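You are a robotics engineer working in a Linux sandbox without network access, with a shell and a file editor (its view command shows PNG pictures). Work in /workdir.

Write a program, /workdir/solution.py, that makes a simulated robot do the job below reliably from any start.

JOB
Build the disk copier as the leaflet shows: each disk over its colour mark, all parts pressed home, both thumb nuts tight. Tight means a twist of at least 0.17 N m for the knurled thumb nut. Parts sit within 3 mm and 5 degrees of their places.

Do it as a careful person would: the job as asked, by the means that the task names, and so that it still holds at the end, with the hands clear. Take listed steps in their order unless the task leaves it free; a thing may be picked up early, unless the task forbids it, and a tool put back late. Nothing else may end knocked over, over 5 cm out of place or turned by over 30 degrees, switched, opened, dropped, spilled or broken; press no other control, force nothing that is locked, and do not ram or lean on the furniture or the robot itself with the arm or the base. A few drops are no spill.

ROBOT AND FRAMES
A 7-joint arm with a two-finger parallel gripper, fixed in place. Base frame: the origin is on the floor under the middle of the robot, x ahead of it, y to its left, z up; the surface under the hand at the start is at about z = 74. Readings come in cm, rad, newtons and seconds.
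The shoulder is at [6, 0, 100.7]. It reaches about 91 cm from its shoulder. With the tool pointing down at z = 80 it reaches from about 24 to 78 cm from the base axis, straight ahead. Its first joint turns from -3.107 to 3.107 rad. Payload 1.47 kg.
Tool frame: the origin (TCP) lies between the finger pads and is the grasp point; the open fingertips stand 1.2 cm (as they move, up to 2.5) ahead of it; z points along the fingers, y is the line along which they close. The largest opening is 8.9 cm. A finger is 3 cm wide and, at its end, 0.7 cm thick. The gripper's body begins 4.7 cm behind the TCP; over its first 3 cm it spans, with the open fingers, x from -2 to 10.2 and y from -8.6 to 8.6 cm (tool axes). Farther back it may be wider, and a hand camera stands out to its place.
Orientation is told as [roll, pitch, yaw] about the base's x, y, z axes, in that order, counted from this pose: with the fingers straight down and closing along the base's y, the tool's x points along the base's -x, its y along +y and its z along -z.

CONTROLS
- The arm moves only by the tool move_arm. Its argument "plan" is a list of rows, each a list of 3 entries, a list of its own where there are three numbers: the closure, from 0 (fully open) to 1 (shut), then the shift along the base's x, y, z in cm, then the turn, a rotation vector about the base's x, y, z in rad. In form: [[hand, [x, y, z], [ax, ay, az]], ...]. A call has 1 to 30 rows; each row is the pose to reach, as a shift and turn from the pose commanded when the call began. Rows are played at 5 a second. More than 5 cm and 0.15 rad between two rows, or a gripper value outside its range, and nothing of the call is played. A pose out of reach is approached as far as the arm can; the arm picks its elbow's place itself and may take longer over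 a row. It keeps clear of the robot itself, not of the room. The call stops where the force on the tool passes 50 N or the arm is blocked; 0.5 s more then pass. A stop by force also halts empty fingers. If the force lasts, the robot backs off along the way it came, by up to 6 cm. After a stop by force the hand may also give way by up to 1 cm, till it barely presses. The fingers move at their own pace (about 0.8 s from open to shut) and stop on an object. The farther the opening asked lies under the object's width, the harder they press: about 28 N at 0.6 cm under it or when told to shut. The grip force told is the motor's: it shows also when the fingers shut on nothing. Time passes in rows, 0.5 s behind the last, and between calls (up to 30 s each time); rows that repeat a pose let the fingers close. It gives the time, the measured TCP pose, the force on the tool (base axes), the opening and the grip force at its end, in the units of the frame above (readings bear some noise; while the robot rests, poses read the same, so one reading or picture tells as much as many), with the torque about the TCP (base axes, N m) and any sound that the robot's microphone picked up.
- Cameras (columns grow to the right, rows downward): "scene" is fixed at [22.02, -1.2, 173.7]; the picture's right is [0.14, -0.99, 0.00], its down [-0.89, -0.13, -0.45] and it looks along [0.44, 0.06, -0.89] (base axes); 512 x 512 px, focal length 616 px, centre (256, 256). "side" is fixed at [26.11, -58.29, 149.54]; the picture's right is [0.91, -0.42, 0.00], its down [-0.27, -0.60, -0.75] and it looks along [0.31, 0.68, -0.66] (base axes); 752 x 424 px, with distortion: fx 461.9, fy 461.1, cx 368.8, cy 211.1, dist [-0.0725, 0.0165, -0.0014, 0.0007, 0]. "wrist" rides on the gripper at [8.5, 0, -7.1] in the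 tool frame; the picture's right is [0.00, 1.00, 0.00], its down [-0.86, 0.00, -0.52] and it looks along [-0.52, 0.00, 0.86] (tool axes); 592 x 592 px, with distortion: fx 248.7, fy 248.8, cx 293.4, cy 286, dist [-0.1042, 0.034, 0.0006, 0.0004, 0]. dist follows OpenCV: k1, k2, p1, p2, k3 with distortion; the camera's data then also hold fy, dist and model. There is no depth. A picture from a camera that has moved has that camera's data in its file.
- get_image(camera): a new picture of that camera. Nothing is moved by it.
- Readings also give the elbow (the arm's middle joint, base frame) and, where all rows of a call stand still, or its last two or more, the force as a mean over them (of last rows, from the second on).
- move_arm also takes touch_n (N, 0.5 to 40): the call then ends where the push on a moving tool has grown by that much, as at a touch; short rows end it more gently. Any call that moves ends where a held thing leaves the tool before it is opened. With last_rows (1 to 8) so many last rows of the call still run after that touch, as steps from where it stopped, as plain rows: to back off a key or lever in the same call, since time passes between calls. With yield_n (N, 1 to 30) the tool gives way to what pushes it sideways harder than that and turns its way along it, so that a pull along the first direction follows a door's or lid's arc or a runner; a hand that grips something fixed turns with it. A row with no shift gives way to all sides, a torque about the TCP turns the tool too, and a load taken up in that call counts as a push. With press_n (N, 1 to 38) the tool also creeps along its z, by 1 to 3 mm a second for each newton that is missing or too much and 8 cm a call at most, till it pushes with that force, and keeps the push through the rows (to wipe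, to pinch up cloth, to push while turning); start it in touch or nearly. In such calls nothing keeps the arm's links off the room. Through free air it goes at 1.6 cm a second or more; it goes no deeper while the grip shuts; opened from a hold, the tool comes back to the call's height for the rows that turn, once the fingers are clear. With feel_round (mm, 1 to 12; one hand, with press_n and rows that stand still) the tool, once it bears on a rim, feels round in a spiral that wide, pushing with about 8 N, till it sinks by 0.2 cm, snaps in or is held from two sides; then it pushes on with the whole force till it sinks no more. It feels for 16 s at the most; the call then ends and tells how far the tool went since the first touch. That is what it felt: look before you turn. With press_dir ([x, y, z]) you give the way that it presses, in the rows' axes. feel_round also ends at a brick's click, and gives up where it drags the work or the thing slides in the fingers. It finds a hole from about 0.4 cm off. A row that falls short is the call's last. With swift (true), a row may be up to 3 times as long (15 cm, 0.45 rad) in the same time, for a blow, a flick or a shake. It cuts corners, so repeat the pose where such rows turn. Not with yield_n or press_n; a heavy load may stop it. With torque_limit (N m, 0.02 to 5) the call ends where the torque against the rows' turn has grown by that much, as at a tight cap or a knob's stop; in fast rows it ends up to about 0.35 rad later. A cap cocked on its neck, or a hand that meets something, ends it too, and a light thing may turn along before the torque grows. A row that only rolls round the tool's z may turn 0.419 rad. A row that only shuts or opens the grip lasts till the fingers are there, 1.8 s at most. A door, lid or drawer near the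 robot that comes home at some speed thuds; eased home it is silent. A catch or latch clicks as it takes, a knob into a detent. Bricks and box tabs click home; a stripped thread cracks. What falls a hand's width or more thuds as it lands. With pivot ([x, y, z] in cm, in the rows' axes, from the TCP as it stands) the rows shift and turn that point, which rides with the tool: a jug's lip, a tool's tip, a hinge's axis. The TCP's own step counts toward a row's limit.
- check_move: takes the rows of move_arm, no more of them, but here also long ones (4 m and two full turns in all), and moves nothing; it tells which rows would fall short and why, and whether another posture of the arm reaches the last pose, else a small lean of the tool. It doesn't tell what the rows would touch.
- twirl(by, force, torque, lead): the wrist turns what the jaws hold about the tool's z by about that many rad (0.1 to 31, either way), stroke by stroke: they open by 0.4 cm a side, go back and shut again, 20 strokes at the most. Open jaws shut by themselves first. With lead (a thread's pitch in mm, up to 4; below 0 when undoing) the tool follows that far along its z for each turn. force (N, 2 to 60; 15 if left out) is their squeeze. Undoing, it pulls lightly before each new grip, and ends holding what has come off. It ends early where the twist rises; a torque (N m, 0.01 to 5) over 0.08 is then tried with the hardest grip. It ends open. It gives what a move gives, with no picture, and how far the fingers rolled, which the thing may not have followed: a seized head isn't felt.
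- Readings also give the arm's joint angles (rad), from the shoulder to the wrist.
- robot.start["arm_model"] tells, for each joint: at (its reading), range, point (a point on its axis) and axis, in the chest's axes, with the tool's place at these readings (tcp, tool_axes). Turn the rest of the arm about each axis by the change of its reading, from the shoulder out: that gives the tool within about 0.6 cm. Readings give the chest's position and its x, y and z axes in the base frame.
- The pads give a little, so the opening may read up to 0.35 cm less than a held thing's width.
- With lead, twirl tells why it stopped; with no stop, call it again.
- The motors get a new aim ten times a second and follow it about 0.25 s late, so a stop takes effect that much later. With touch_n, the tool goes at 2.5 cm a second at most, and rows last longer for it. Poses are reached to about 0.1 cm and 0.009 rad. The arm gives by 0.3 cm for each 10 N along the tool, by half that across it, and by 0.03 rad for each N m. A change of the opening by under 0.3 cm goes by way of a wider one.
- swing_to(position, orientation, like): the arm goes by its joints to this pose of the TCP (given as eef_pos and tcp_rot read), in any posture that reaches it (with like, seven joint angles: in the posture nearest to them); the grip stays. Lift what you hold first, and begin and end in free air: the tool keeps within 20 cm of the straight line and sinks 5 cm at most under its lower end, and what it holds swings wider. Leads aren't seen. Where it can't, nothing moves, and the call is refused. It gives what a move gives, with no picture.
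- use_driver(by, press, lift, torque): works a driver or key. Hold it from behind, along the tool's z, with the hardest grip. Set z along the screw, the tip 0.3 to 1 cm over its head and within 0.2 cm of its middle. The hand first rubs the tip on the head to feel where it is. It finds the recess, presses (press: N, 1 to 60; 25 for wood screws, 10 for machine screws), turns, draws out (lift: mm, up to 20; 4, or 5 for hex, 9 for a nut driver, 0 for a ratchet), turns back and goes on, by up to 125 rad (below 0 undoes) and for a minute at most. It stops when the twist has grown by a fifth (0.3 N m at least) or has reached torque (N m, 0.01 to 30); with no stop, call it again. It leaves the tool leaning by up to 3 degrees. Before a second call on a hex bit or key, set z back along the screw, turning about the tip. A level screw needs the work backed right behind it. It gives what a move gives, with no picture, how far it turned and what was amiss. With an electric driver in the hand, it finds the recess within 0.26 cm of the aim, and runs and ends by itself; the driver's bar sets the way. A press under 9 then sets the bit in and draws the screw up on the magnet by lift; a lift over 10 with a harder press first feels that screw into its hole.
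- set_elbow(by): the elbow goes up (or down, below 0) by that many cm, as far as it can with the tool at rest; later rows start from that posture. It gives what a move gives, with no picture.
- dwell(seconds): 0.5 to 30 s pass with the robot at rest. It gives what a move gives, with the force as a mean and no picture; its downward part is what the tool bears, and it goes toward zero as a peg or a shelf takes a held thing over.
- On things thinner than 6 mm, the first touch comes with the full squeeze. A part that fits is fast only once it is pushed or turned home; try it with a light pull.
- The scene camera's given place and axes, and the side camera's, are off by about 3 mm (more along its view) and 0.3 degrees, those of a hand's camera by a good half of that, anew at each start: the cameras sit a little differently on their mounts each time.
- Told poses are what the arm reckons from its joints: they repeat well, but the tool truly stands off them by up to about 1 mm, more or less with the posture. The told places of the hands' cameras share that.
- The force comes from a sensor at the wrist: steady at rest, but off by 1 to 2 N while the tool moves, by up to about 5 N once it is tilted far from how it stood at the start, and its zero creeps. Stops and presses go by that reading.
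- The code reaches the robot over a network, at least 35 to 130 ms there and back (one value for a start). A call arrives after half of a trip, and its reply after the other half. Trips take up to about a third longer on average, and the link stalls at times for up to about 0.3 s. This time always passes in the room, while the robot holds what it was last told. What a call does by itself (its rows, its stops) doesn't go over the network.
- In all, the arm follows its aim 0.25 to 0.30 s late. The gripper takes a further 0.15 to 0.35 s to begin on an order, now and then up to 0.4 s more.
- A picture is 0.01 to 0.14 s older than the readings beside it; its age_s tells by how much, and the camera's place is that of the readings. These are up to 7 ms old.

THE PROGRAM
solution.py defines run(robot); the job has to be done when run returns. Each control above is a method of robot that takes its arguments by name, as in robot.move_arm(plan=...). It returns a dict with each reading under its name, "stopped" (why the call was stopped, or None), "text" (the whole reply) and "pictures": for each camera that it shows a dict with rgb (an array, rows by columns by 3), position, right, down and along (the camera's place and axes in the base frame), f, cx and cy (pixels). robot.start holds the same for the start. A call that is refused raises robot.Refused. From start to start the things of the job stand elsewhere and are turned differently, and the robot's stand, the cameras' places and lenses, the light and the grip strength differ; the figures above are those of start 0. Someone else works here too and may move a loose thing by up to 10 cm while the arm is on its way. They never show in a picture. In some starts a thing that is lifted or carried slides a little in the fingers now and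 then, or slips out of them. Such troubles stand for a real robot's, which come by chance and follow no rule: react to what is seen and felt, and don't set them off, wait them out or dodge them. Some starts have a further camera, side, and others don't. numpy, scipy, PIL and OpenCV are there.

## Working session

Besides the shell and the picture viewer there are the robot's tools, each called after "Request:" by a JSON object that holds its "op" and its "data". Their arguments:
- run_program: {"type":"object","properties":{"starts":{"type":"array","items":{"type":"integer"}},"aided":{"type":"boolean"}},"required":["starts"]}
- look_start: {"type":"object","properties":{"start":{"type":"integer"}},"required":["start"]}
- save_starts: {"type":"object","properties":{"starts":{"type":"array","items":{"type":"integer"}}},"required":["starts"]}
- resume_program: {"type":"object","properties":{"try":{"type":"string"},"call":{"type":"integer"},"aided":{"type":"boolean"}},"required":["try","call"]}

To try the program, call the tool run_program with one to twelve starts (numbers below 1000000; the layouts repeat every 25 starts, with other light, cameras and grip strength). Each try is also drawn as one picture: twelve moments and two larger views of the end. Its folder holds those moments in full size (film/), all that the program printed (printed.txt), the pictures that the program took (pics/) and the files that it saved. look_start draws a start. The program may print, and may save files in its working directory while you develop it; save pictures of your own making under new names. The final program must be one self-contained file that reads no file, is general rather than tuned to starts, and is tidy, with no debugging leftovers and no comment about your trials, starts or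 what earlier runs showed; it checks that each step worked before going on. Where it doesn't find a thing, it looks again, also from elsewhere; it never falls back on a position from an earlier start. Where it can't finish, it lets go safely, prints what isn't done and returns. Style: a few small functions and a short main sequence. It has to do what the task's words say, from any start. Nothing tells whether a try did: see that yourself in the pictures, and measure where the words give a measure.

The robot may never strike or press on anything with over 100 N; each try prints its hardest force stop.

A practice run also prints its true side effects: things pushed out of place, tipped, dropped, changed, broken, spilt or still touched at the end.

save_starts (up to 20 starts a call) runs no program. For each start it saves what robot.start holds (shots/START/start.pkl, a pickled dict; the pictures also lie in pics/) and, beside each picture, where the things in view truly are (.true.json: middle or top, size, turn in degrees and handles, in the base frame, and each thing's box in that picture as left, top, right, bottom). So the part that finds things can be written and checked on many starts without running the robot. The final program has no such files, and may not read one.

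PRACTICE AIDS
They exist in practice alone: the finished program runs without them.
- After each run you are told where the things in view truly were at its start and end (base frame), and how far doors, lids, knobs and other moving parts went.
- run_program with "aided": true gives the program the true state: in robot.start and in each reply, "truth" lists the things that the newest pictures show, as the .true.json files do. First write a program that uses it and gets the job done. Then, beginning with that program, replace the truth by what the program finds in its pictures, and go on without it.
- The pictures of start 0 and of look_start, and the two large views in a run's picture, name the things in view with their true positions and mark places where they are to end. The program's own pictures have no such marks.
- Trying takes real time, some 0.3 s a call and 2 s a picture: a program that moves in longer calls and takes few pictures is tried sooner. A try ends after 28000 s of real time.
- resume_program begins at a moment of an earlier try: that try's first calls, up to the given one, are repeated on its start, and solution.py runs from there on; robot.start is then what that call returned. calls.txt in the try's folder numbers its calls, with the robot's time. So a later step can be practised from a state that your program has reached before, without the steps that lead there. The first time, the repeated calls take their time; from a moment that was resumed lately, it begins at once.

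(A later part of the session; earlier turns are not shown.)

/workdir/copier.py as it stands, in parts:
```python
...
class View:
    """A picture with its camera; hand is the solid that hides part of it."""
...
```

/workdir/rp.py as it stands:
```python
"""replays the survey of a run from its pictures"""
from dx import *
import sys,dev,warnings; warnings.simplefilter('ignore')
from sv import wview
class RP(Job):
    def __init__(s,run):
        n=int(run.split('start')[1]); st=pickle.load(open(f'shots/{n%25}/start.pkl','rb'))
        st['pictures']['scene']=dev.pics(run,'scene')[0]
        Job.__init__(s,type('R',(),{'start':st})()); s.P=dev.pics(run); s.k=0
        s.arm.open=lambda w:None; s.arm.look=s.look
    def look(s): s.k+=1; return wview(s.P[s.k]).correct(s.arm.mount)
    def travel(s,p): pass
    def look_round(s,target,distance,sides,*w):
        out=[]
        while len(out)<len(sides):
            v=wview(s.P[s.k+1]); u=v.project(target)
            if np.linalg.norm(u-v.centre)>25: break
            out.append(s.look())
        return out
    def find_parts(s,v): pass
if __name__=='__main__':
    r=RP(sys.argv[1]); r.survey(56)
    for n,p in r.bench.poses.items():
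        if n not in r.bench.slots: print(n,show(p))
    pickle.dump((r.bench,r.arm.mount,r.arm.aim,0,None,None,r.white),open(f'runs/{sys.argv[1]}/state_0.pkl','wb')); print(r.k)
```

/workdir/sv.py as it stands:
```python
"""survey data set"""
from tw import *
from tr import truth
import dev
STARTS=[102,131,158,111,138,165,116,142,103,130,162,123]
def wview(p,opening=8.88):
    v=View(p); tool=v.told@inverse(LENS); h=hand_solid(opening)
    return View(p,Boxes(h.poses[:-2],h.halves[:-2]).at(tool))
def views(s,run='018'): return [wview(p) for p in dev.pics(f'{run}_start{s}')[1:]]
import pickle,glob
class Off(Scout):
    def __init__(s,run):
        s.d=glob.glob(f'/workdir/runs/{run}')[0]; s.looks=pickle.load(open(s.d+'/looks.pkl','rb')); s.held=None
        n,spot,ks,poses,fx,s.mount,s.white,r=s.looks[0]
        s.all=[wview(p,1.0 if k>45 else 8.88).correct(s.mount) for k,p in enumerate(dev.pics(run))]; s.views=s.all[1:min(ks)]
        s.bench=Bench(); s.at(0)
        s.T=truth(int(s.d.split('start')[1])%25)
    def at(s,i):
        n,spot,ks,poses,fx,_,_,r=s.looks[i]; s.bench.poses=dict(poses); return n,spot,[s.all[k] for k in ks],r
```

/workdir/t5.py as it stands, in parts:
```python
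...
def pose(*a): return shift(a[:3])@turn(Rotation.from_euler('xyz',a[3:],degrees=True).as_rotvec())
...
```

Request:
{"op": "run_program", "data": {"starts": [905,906,909,915,917,920,921,923]}}

```text
start 905: the program ran to its end; ended at 1919 s after 779 calls; force stops 0; side effects: none; picture: runs/034_start905/film.png
truly, at the start (base frame, cm): disk copier base middle [54.4, -12.1, 81.9], turned -90.0 degrees; ribbed guide wall middle [62.1, 12.0, 78.8], turned -88.0 degrees; ribbed guide wall middle [56.6, 11.8, 78.8], turned -88.0 degrees; square case fan middle [80.9, -44.6, 77.0], turned -124.0 degrees; white dust filter middle [50.9, 11.7, 78.3], turned 2.0 degrees; top bar middle [70.8, -12.1, 75.5], turned -85.0 degrees; copier memory module middle [69.3, -35.1, 76.3], turned -90.0 degrees; copier memory module middle [69.3, -39.1, 76.3], turned -90.0 degrees; gold heat sink middle [45.5, -43.7, 75.2], turned 42.0 degrees; black power module middle [45.3, -23.6, 74.9], turned -64.0 degrees; purple boot stick middle [52.8, -29.6, 77.2], turned -90.0 degrees; red disk caddy middle [70.9, 11.0, 80.1], turned -88.0 degrees; orange disk caddy middle [70.7, 18.2, 80.1], turned -88.0 degrees; yellow disk caddy middle [71.0, 6.2, 80.1], turned -88.0 degrees; green disk caddy middle [70.8, 13.4, 80.1], turned -88.0 degrees; blue disk caddy middle [70.9, 8.6, 80.1], turned -88.0 degrees
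truly, at the end (base frame, cm): disk copier base middle [54.4, -12.1, 81.9], turned -90.0 degrees; ribbed guide wall middle [57.9, -11.3, 79.4], turned -90.0 degrees; ribbed guide wall middle [50.9, -11.4, 79.4], turned 90.0 degrees; square case fan middle [54.4, -4.7, 79.5], turned -90.0 degrees; white dust filter middle [54.4, -2.3, 80.4], turned -90.0 degrees; top bar middle [54.5, -12.1, 89.0], turned 90.0 degrees; copier memory module middle [54.5, -17.7, 78.2], turned -90.0 degrees; copier memory module middle [54.5, -19.6, 78.2], turned -90.0 degrees; gold heat sink middle [57.3, -21.9, 77.7], turned 91.0 degrees; black power module middle [51.7, -21.9, 77.6], turned 90.0 degrees; purple boot stick middle [50.9, -0.8, 78.9], turned -89.0 degrees; red disk caddy middle [54.4, -7.1, 82.9], turned -90.0 degrees; orange disk caddy middle [54.4, -8.8, 82.9], turned -90.0 degrees; yellow disk caddy middle [54.4, -10.5, 82.9], turned -89.0 degrees; green disk caddy middle [54.4, -12.2, 82.9], turned -89.0 degrees; blue disk caddy middle [54.4, -13.9, 82.9], turned -89.0 degrees
Trouble with the fan: it slipped out of the fingers.
Trouble with the red disk: it slipped out of the fingers.
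The copier is built, and both nuts are tight.

start 906: the program ran to its end; ended at 1750 s after 721 calls; force stops 0; side effects: none; picture: runs/034_start906/film.png
truly, at the start (base frame, cm): disk copier base middle [3.0, -51.5, 81.9], turned -180.0 degrees; ribbed guide wall middle [27.6, -57.5, 78.8], turned 180.0 degrees; ribbed guide wall middle [27.6, -52.0, 78.8], turned -180.0 degrees; square case fan middle [-2.4, -38.9, 77.0], turned -54.0 degrees; white dust filter middle [27.6, -46.3, 78.3], turned -90.0 degrees; top bar middle [3.3, -62.9, 75.5], turned -177.0 degrees; copier memory module middle [-20.1, -64.3, 76.3], turned 180.0 degrees; copier memory module middle [-24.1, -64.3, 76.3], turned 180.0 degrees; gold heat sink middle [3.5, -58.6, 75.2], turned 85.0 degrees; black power module middle [-2.9, -58.8, 75.5], turned -178.0 degrees; purple boot stick middle [-14.6, -47.8, 77.2], turned -180.0 degrees; red disk caddy middle [26.4, -66.3, 80.1], turned 180.0 degrees; orange disk caddy middle [33.6, -66.3, 80.1], turned 180.0 degrees; yellow disk caddy middle [21.6, -66.3, 80.1], turned 180.0 degrees; green disk caddy middle [28.8, -66.3, 80.1], turned 180.0 degrees; blue disk caddy middle [24.0, -66.3, 80.1], turned 180.0 degrees
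truly, at the end (base frame, cm): disk copier base middle [3.0, -51.4, 81.9], turned -180.0 degrees; ribbed guide wall middle [3.8, -54.9, 79.4], turned -180.0 degrees; ribbed guide wall middle [3.7, -47.9, 79.4], turned 0.0 degrees; square case fan middle [10.4, -51.4, 79.5], turned -180.0 degrees; white dust filter middle [12.8, -51.4, 80.4], turned -179.0 degrees; top bar middle [3.1, -51.5, 89.0], turned -179.0 degrees; copier memory module middle [-2.6, -51.5, 78.2], turned -180.0 degrees; copier memory module middle [-4.5, -51.5, 78.2], turned -180.0 degrees; gold heat sink middle [-6.7, -54.3, 77.7], turned 90.0 degrees; black power module middle [-6.8, -48.7, 77.6], turned -180.0 degrees; purple boot stick middle [14.3, -48.0, 78.9], turned -180.0 degrees; red disk caddy middle [8.0, -51.4, 82.9], turned -180.0 degrees; orange disk caddy middle [6.3, -51.4, 82.9], turned -180.0 degrees; yellow disk caddy middle [4.6, -51.4, 82.9], turned -179.0 degrees; green disk caddy middle [2.9, -51.4, 82.9], turned 180.0 degrees; blue disk caddy middle [1.2, -51.5, 82.9], turned -180.0 degrees
The copier is built, and both nuts are tight.

start 909: the program ran to its end; ended at 1610 s after 663 calls; force stops 0; side effects: none; picture: runs/034_start909/film.png
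truly, at the start (base frame, cm): disk copier base middle [55.8, -2.3, 81.9], turned -87.0 degrees; ribbed guide wall middle [62.0, 21.7, 78.8], turned -90.0 degrees; ribbed guide wall middle [56.5, 21.7, 78.8], turned -90.0 degrees; square case fan middle [82.0, -27.5, 77.0], turned 2.0 degrees; white dust filter middle [50.8, 21.6, 78.3], turned 0.0 degrees; top bar middle [69.8, -1.0, 75.5], turned -90.0 degrees; copier memory module middle [69.3, -25.0, 76.3], turned -90.0 degrees; copier memory module middle [69.3, -29.0, 76.3], turned -90.0 degrees; gold heat sink middle [71.5, -35.1, 75.0], turned -87.0 degrees; black power module middle [41.5, -17.6, 74.9], turned -158.0 degrees; purple boot stick middle [52.8, -19.6, 77.2], turned -90.0 degrees; red disk caddy middle [70.8, 20.6, 80.1], turned -90.0 degrees; orange disk caddy middle [70.7, 27.8, 80.1], turned -90.0 degrees; yellow disk caddy middle [70.8, 15.8, 80.1], turned -90.0 degrees; green disk caddy middle [70.8, 23.0, 80.1], turned -90.0 degrees; blue disk caddy middle [70.8, 18.2, 80.1], turned -90.0 degrees
truly, at the end (base frame, cm): disk copier base middle [55.8, -2.3, 81.9], turned -87.0 degrees; ribbed guide wall middle [59.2, -1.4, 79.4], turned -87.0 degrees; ribbed guide wall middle [52.2, -1.7, 79.4], turned 93.0 degrees; square case fan middle [55.4, 5.1, 79.5], turned 93.0 degrees; white dust filter middle [55.3, 7.4, 80.4], turned -87.0 degrees; top bar middle [55.8, -2.3, 89.0], turned 93.0 degrees; copier memory module middle [56.1, -7.9, 78.2], turned -87.0 degrees; copier memory module middle [56.2, -9.8, 78.2], turned -87.0 degrees; gold heat sink middle [59.1, -12.0, 77.7], turned -177.0 degrees; black power module middle [53.5, -12.3, 77.6], turned 93.0 degrees; purple boot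 stick middle [51.8, 8.8, 78.9], turned -87.0 degrees; red disk caddy middle [55.5, 2.6, 82.9], turned -87.0 degrees; orange disk caddy middle [55.6, 0.9, 82.9], turned -87.0 degrees; yellow disk caddy middle [55.7, -0.8, 82.9], turned -87.0 degrees; green disk caddy middle [55.8, -2.4, 82.9], turned -87.0 degrees; blue disk caddy middle [55.9, -4.1, 82.9], turned -87.0 degrees
The copier is built, and both nuts are tight.

start 915: the program ran to its end; ended at 2314 s after 947 calls; force stops 0; side effects: none; picture: runs/034_start915/film.png
truly, at the start (base frame, cm): disk copier base middle [7.7, -42.4, 81.9], turned 92.0 degrees; ribbed guide wall middle [27.6, -57.5, 78.8], turned 180.0 degrees; ribbed guide wall middle [27.6, -52.0, 78.8], turned -180.0 degrees; square case fan middle [-31.6, -58.6, 77.0], turned -92.0 degrees; white dust filter middle [27.6, -46.3, 78.3], turned -90.0 degrees; top bar middle [3.5, -61.9, 75.5], turned -174.0 degrees; copier memory module middle [-20.1, -64.3, 76.3], turned -180.0 degrees; copier memory module middle [-24.1, -64.3, 76.3], turned -180.0 degrees; gold heat sink middle [14.3, -60.9, 76.8], turned 136.0 degrees; black power module middle [-10.2, -50.0, 75.5], turned -57.0 degrees; purple boot stick middle [-14.6, -47.8, 77.2], turned -180.0 degrees; red disk caddy middle [26.4, -66.3, 80.1], turned 180.0 degrees; orange disk caddy middle [33.6, -66.3, 80.1], turned 180.0 degrees; yellow disk caddy middle [21.6, -66.3, 80.1], turned 180.0 degrees; green disk caddy middle [28.8, -66.3, 80.1], turned 180.0 degrees; blue disk caddy middle [24.0, -66.3, 80.1], turned 180.0 degrees
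truly, at the end (base frame, cm): disk copier base middle [7.7, -42.4, 81.9], turned 92.0 degrees; ribbed guide wall middle [4.2, -43.3, 79.4], turned 92.0 degrees; ribbed guide wall middle [11.2, -43.1, 79.4], turned -88.0 degrees; square case fan middle [7.9, -49.8, 79.5], turned 92.0 degrees; white dust filter middle [8.0, -52.2, 80.4], turned -88.0 degrees; top bar middle [3.5, -61.9, 75.5], turned -174.0 degrees; copier memory module middle [7.5, -36.8, 78.2], turned 92.0 degrees; copier memory module middle [7.5, -34.9, 78.2], turned 92.0 degrees; gold heat sink middle [4.6, -32.7, 77.7], turned 92.0 degrees; black power module middle [10.2, -32.5, 77.6], turned -88.0 degrees; purple boot stick middle [11.4, -53.6, 78.9], turned -88.0 degrees; red disk caddy middle [7.8, -47.4, 82.9], turned 92.0 degrees; orange disk caddy middle [7.8, -45.7, 82.9], turned 92.0 degrees; yellow disk caddy middle [7.7, -44.0, 82.9], turned 91.0 degrees; green disk caddy middle [7.7, -42.3, 82.9], turned 92.0 degrees; blue disk caddy middle [7.6, -40.6, 82.9], turned 92.0 degrees
Trouble with the white disk: it slipped out of the fingers.
Trouble with the white disk: the fingers cannot get at the white disk.
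Trouble with the white disk: the fingers cannot get at the white disk.
Trouble with the white disk: the fingers cannot get at the white disk.
Trouble with the white disk: the white disk was not found.
Trouble with the white disk: the white disk was not found.
Stopped, since the white disk could not be fitted. Not done: white disk, top bar, left nut, right nut.

start 917: the program ran to its end; ended at 2028 s after 803 calls; force stops 0; side effects: none; picture: runs/034_start917/film.png
truly, at the start (base frame, cm): disk copier base middle [48.7, -0.8, 81.9], turned 69.0 degrees; ribbed guide wall middle [60.3, 22.5, 78.8], turned -91.0 degrees; ribbed guide wall middle [54.8, 22.6, 78.8], turned -91.0 degrees; square case fan middle [64.0, -21.8, 77.4], turned -94.0 degrees; white dust filter middle [49.1, 22.7, 78.3], turned -1.0 degrees; top bar middle [70.3, -0.6, 75.5], turned -89.0 degrees; copier memory module middle [63.7, -26.7, 76.3], turned -94.0 degrees; copier memory module middle [63.4, -30.7, 76.3], turned -94.0 degrees; gold heat sink middle [66.2, -37.2, 75.0], turned -66.0 degrees; black power module middle [75.2, -37.1, 74.9], turned -30.0 degrees; purple boot stick middle [47.6, -20.1, 77.2], turned -94.0 degrees; red disk caddy middle [69.0, 21.2, 80.1], turned -91.0 degrees; orange disk caddy middle [69.1, 28.4, 80.1], turned -91.0 degrees; yellow disk caddy middle [69.0, 16.4, 80.1], turned -91.0 degrees; green disk caddy middle [69.1, 23.6, 80.1], turned -91.0 degrees; blue disk caddy middle [69.0, 18.8, 80.1], turned -91.0 degrees
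truly, at the end (base frame, cm): disk copier base middle [48.6, -0.8, 81.9], turned 69.0 degrees; ribbed guide wall middle [45.1, -0.3, 79.4], turned 69.0 degrees; ribbed guide wall middle [51.6, -2.8, 79.4], turned -111.0 degrees; square case fan middle [46.1, -7.7, 79.5], turned 69.0 degrees; white dust filter middle [45.2, -9.9, 80.4], turned 69.0 degrees; top bar middle [48.6, -0.7, 89.0], turned -111.0 degrees; copier memory module middle [50.6, 4.5, 78.2], turned 69.0 degrees; copier memory module middle [51.3, 6.2, 78.2], turned 69.0 degrees; gold heat sink middle [49.5, 9.4, 77.7], turned -111.0 degrees; black power module middle [54.7, 7.4, 77.6], turned 69.0 degrees; purple boot stick middle [47.8, -12.6, 78.9], turned 69.0 degrees; red disk caddy middle [46.9, -5.5, 82.9], turned 69.0 degrees; orange disk caddy middle [47.5, -3.9, 82.9], turned 69.0 degrees; yellow disk caddy middle [48.1, -2.3, 82.9], turned 69.0 degrees; green disk caddy middle [48.7, -0.7, 82.9], turned 69.0 degrees; blue disk caddy middle [49.3, 0.9, 82.9], turned 69.0 degrees
Trouble with the red disk: it slipped out of the fingers.
The copier is built, and both nuts are tight.

start 920: the program ran to its end; ended at 2298 s after 887 calls; force stops 0; side effects: none; picture: runs/034_start920/film.png
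truly, at the start (base frame, cm): disk copier base middle [56.6, 0.2, 81.9], turned -90.0 degrees; ribbed guide wall middle [62.5, 22.6, 78.8], turned -90.0 degrees; ribbed guide wall middle [57.0, 22.6, 78.8], turned -90.0 degrees; square case fan middle [65.5, -37.6, 77.0], turned 143.0 degrees; white dust filter middle [51.3, 22.6, 78.3], turned 0.0 degrees; top bar middle [67.5, -1.5, 75.5], turned -93.0 degrees; copier memory module middle [69.3, -25.0, 76.3], turned -90.0 degrees; copier memory module middle [69.3, -29.0, 76.3], turned -90.0 degrees; gold heat sink middle [78.0, -23.2, 75.2], turned 86.0 degrees; black power module middle [46.1, -4.6, 74.9], turned -157.0 degrees; purple boot stick middle [52.8, -19.6, 77.2], turned -90.0 degrees; red disk caddy middle [71.3, 21.4, 80.1], turned -90.0 degrees; orange disk caddy middle [71.3, 28.6, 80.1], turned -90.0 degrees; yellow disk caddy middle [71.3, 16.6, 80.1], turned -90.0 degrees; green disk caddy middle [71.3, 23.8, 80.1], turned -90.0 degrees; blue disk caddy middle [71.3, 19.0, 80.1], turned -90.0 degrees
truly, at the end (base frame, cm): disk copier base middle [56.6, 0.2, 81.9], turned -90.0 degrees; ribbed guide wall middle [60.1, 1.0, 79.4], turned -90.0 degrees; ribbed guide wall middle [53.1, 1.0, 79.4], turned 90.0 degrees; square case fan middle [56.7, 7.6, 79.5], turned 90.0 degrees; white dust filter middle [56.7, 10.0, 80.4], turned 90.0 degrees; top bar middle [56.7, 0.2, 89.0], turned -90.0 degrees; copier memory module middle [56.6, -5.4, 78.2], turned -90.0 degrees; copier memory module middle [56.6, -7.3, 78.2], turned -90.0 degrees; gold heat sink middle [59.4, -9.6, 77.7], turned 0.0 degrees; black power module middle [53.8, -9.5, 77.6], turned 90.0 degrees; purple boot stick middle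 [53.2, 11.6, 78.9], turned -90.0 degrees; red disk caddy middle [56.6, 5.2, 82.9], turned -90.0 degrees; orange disk caddy middle [56.6, 3.5, 82.9], turned -90.0 degrees; yellow disk caddy middle [56.6, 1.8, 82.9], turned -90.0 degrees; green disk caddy middle [56.6, 0.1, 82.9], turned -90.0 degrees; blue disk caddy middle [56.6, -1.6, 82.9], turned -90.0 degrees
Trouble with the power module: the power module is not where it was.
Trouble with the heat sink: the fingers did not get the heat sink.
The copier is built, and both nuts are tight.

start 921: the program ran to its end; ended at 1643 s after 683 calls; force stops 0; side effects: none; picture: runs/034_start921/film.png
truly, at the start (base frame, cm): disk copier base middle [58.1, -1.2, 81.9], turned -89.0 degrees; ribbed guide wall middle [59.6, 22.5, 78.8], turned -88.0 degrees; ribbed guide wall middle [54.1, 22.3, 78.8], turned -88.0 degrees; square case fan middle [39.1, 5.0, 77.0], turned 158.0 degrees; white dust filter middle [48.4, 22.2, 78.3], turned 2.0 degrees; top bar middle [69.6, -0.5, 75.5], turned -92.0 degrees; copier memory module middle [69.1, -26.0, 76.3], turned -92.0 degrees; copier memory module middle [69.0, -30.0, 76.3], turned -92.0 degrees; gold heat sink middle [46.5, 9.1, 75.0], turned -13.0 degrees; black power module middle [70.8, -3.0, 76.7], turned -65.0 degrees; purple boot stick middle [52.7, -20.1, 77.2], turned -92.0 degrees; red disk caddy middle [68.4, 21.6, 80.1], turned -88.0 degrees; orange disk caddy middle [68.2, 28.8, 80.1], turned -88.0 degrees; yellow disk caddy middle [68.5, 16.8, 80.1], turned -88.0 degrees; green disk caddy middle [68.3, 24.0, 80.1], turned -88.0 degrees; blue disk caddy middle [68.5, 19.2, 80.1], turned -88.0 degrees
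truly, at the end (base frame, cm): disk copier base middle [58.1, -1.2, 81.9], turned -89.0 degrees; ribbed guide wall middle [61.6, -0.3, 79.4], turned -89.0 degrees; ribbed guide wall middle [54.6, -0.4, 79.4], turned 91.0 degrees; square case fan middle [58.0, 6.3, 79.5], turned 91.0 degrees; white dust filter middle [58.0, 8.6, 80.4], turned 91.0 degrees; top bar middle [58.2, -1.1, 89.0], turned 91.0 degrees; copier memory module middle [58.2, -6.8, 78.2], turned -89.0 degrees; copier memory module middle [58.3, -8.7, 78.2], turned -89.0 degrees; gold heat sink middle [61.1, -10.9, 77.7], turned 91.0 degrees; black power module middle [55.5, -11.0, 77.6], turned 91.0 degrees; purple boot stick middle [54.5, 10.1, 78.9], turned -89.0 degrees; red disk caddy middle [58.0, 3.8, 82.9], turned -89.0 degrees; orange disk caddy middle [58.1, 2.1, 82.9], turned -89.0 degrees; yellow disk caddy middle [58.1, 0.4, 82.9], turned -89.0 degrees; green disk caddy middle [58.1, -1.3, 82.9], turned -89.0 degrees; blue disk caddy middle [58.2, -3.0, 82.9], turned -89.0 degrees
Looking again: the base was not found.
Looking again: the base does not show clearly.
The copier is built, and both nuts are tight.

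start 923: the program ran to its end; ended at 2202 s after 863 calls; force stops 0; side effects: none; picture: runs/034_start923/film.png
truly, at the start (base frame, cm): disk copier base middle [57.7, -9.9, 81.9], turned -90.0 degrees; ribbed guide wall middle [62.5, 12.6, 78.8], turned -90.0 degrees; ribbed guide wall middle [57.0, 12.6, 78.8], turned -90.0 degrees; square case fan middle [46.8, -10.7, 77.0], turned -16.0 degrees; white dust filter middle [51.3, 12.6, 78.3], turned 0.0 degrees; top bar middle [69.6, -9.6, 75.5], turned -91.0 degrees; copier memory module middle [67.5, -33.9, 76.3], turned -89.0 degrees; copier memory module middle [67.6, -37.9, 76.3], turned -89.0 degrees; gold heat sink middle [46.8, -4.5, 75.0], turned 108.0 degrees; black power module middle [66.1, -47.4, 74.9], turned -28.0 degrees; purple boot stick middle [50.9, -28.7, 77.2], turned -89.0 degrees; red disk caddy middle [71.3, 11.4, 80.1], turned -90.0 degrees; orange disk caddy middle [71.3, 18.6, 80.1], turned -90.0 degrees; yellow disk caddy middle [71.3, 6.6, 80.1], turned -90.0 degrees; green disk caddy middle [71.3, 13.8, 80.1], turned -90.0 degrees; blue disk caddy middle [71.3, 9.0, 80.1], turned -90.0 degrees
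truly, at the end (base frame, cm): disk copier base middle [57.8, -9.9, 81.9], turned -91.0 degrees; ribbed guide wall middle [61.3, -9.1, 79.4], turned -91.0 degrees; ribbed guide wall middle [54.2, -9.1, 79.4], turned 89.0 degrees; square case fan middle [57.8, -2.5, 79.5], turned -90.0 degrees; white dust filter middle [57.9, -0.1, 80.4], turned -91.0 degrees; top bar middle [57.8, -9.9, 89.0], turned -91.0 degrees; copier memory module middle [57.7, -15.5, 78.2], turned -91.0 degrees; copier memory module middle [57.7, -17.4, 78.2], turned -91.0 degrees; gold heat sink middle [60.5, -19.7, 77.7], turned 89.0 degrees; black power module middle [54.9, -19.6, 77.6], turned -91.0 degrees; purple boot stick middle [54.5, 1.5, 78.9], turned 89.0 degrees; red disk caddy middle [57.8, -4.9, 82.9], turned -91.0 degrees; orange disk caddy middle [57.8, -6.6, 82.9], turned -91.0 degrees; yellow disk caddy middle [57.8, -8.3, 82.9], turned -91.0 degrees; green disk caddy middle [57.8, -10.0, 82.9], turned -90.0 degrees; blue disk caddy middle [57.7, -11.7, 82.9], turned -90.0 degrees
Trouble with the power module: the power module is not where it was.
The copier is built, and both nuts are tight.
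```

View /workdir/runs/034_start915/film.png

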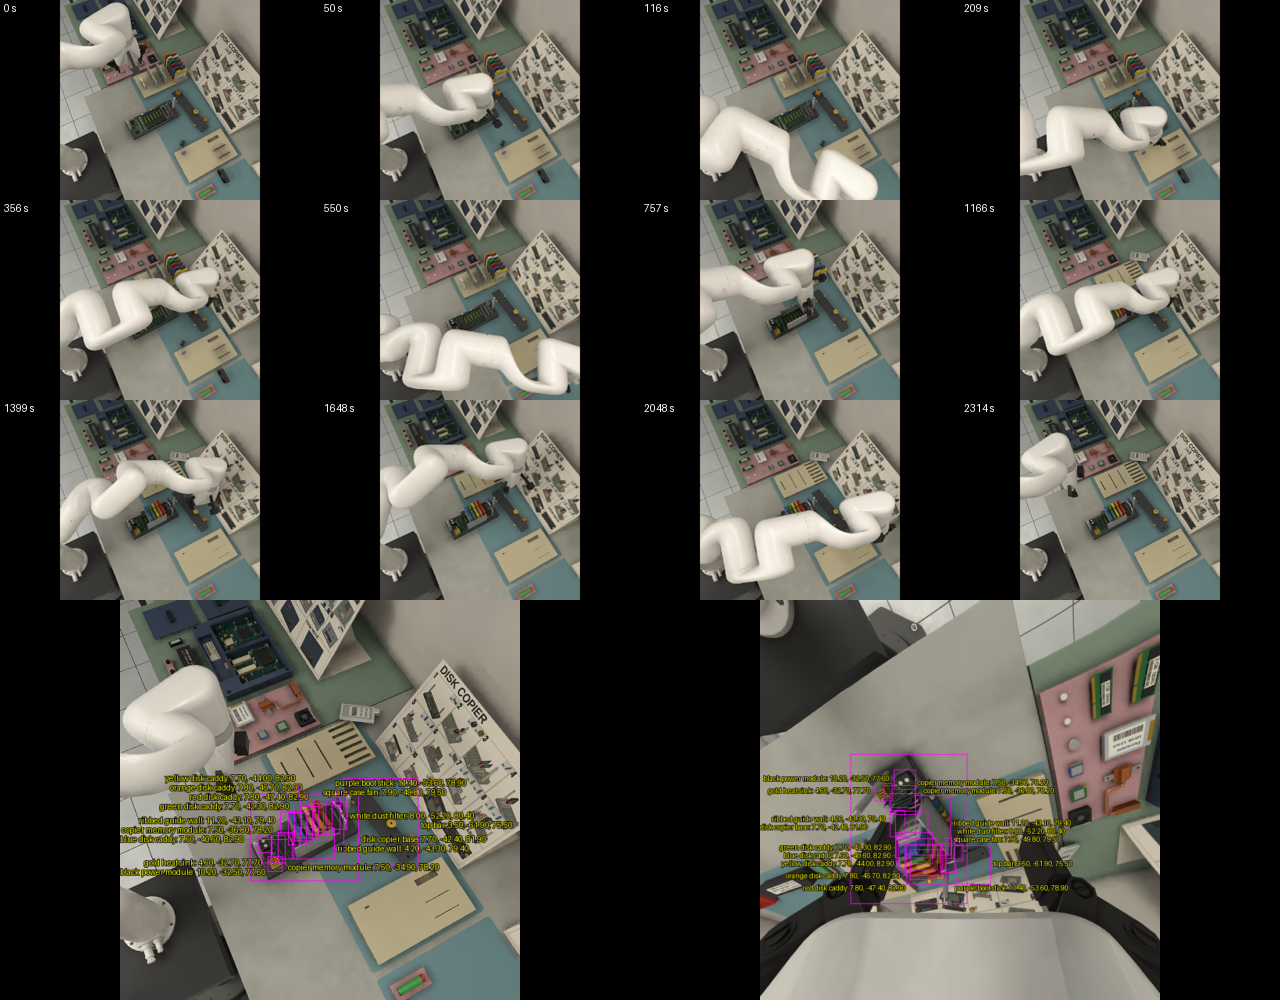

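```bash
cd /workdir; cat > t92.py <<'E'
from rp import *
r=RP('034_start915'); print(len(r.P))
for k in range(len(r.P)-125,len(r.P)):
    v=View(r.P[k]); e=v.eye; d=v.pose[:3,2]; print(k,(e+d*(76-e[2])/d[2]).round(0)[:2].astype(int).tolist(),round(float(e[2])),end=' | ')
E
python t92.py; ls runs/034_start915/film runs/034_start921/pics | head -40 | tr '\n' ' '
```

```text
225
100 [19, -66] 97 | 101 [7, -29] 108 | 102 [7, -32] 102 | 103 [27, -66] 101 | 104 [28, -66] 98 | 105 [8, -68] 104 | 106 [-12, -68] 104 | 107 [-33, -70] 99 | 108 [-32, -46] 104 | 109 [-13, -44] 104 | 110 [20, -44] 102 | 111 [19, -41] 102 | 112 [16, -42] 102 | 113 [17, -45] 102 | 114 [35, -72] 96 | 115 [34, -71] 104 | 116 [33, -71] 104 | 117 [33, -72] 96 | 118 [-5, -66] 90 | 119 [-5, -67] 90 | 120 [-5, -67] 90 | 121 [-4, -66] 90 | 122 [1, -64] 92 | 123 [1, -64] 92 | 124 [1, -63] 92 | 125 [0, -64] 92 | 126 [8, -45] 109 | 127 [8, -68] 104 | 128 [-12, -68] 104 | 129 [-33, -70] 100 | 130 [-32, -46] 104 | 131 [-13, -44] 104 | 132 [37, -67] 105 | 133 [32, -62] 107 | 134 [28, -63] 107 | 135 [29, -70] 105 | 136 [35, -74] 94 | 137 [35, -74] 102 | 138 [35, -74] 102 | 139 [35, -74] 94 | 140 [-5, -66] 91 | 141 [-5, -67] 91 | 142 [-5, -67] 91 | 143 [-5, -66] 91 | 144 [1, -64] 94 | 145 [1, -64] 92 | 146 [1, -63] 92 | 147 [0, -64] 92 | 148 [8, -45] 109 | 149 [8, -68] 104 | 150 [-12, -68] 104 | 151 [-33, -70] 99 | 152 [-32, -46] 104 | 153 [-13, -44] 104 | 154 [37, -67] 105 | 155 [32, -62] 107 | 156 [29, -63] 107 | 157 [29, -70] 105 | 158 [30, -80] 97 | 159 [28, -78] 105 | 160 [28, -78] 105 | 161 [27, -81] 97 | 162 [36, -71] 94 | 163 [37, -71] 102 | 164 [37, -71] 102 | 165 [37, -71] 94 | 166 [1, -64] 92 | 167 [1, -64] 92 | 168 [1, -64] 92 | 169 [1, -64] 92 | 170 [-5, -66] 91 | 171 [-5, -67] 91 | 172 [-5, -67] 91 | 173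 [-5, -67] 91 | 174 [8, -45] 109 | 175 [8, -68] 104 | 176 [-12, -68] 104 | 177 [-33, -70] 99 | 178 [-32, -46] 104 | 179 [-13, -44] 104 | 180 [37, -67] 105 | 181 [32, -62] 107 | 182 [29, -63] 107 | 183 [29, -70] 105 | 184 [36, -74] 95 | 185 [35, -74] 103 | 186 [35, -74] 103 | 187 [35, -75] 95 | 188 [32, -76] 99 | 189 [28, -74] 107 | 190 [28, -74] 107 | 191 [26, -78] 99 | 192 [31, -88] 93 | 193 [18, -36] 101 | 194 [18, -36] 101 | 195 [18, -36] 98 | 196 [18, -36] 98 | 197 [8, -45] 109 | 198 [8, -68] 104 | 199 [-12, -68] 104 | 200 [-33, -70] 99 | 201 [-32, -46] 104 | 202 [-12, -44] 104 | 203 [37, -67] 105 | 204 [32, -62] 107 | 205 [29, -63] 107 | 206 [29, -70] 105 | 207 [35, -74] 95 | 208 [35, -74] 103 | 209 [35, -74] 103 | 210 [35, -74] 95 | 211 [30, -76] 98 | 212 [27, -74] 106 | 213 [26, -74] 106 | 214 [25, -77] 98 | 215 [30, -81] 99 | 216 [31, -81] 90 | 217 [49, -44] 102 | 218 [48, -43] 102 | 219 [46, -44] 102 | 220 [47, -46] 102 | 221 [20, -37] 100 | 222 [20, -36] 100 | 223 [18, -36] 100 | 224 [19, -38] 100 | runs/034_start915/film: 00_0s.png 01_50s.png 02_116s.png 03_209s.png 04_356s.png 05_550s.png 06_757s.png 07_1166s.png 08_1399s.png 09_1648s.png 10_2048s.png 11_2314s.png  runs/034_start921/pics: 000_scene.json 000_scene.png 000_side.json 000_side.png 000_wrist.json 000_wrist.png 011_wrist.json 011_wrist.png 013_wrist.json 013_wrist.png 016_wrist.json 016_wrist.png 019_wrist.json 019_wrist.png 023_wrist.json 023_wrist.png 025_wrist.json 025_wrist.png 029_wrist.json 029_wrist.png 038_wrist.json 038_wrist.png 041_wrist.json 041_wrist.png 043_wrist.json 
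```

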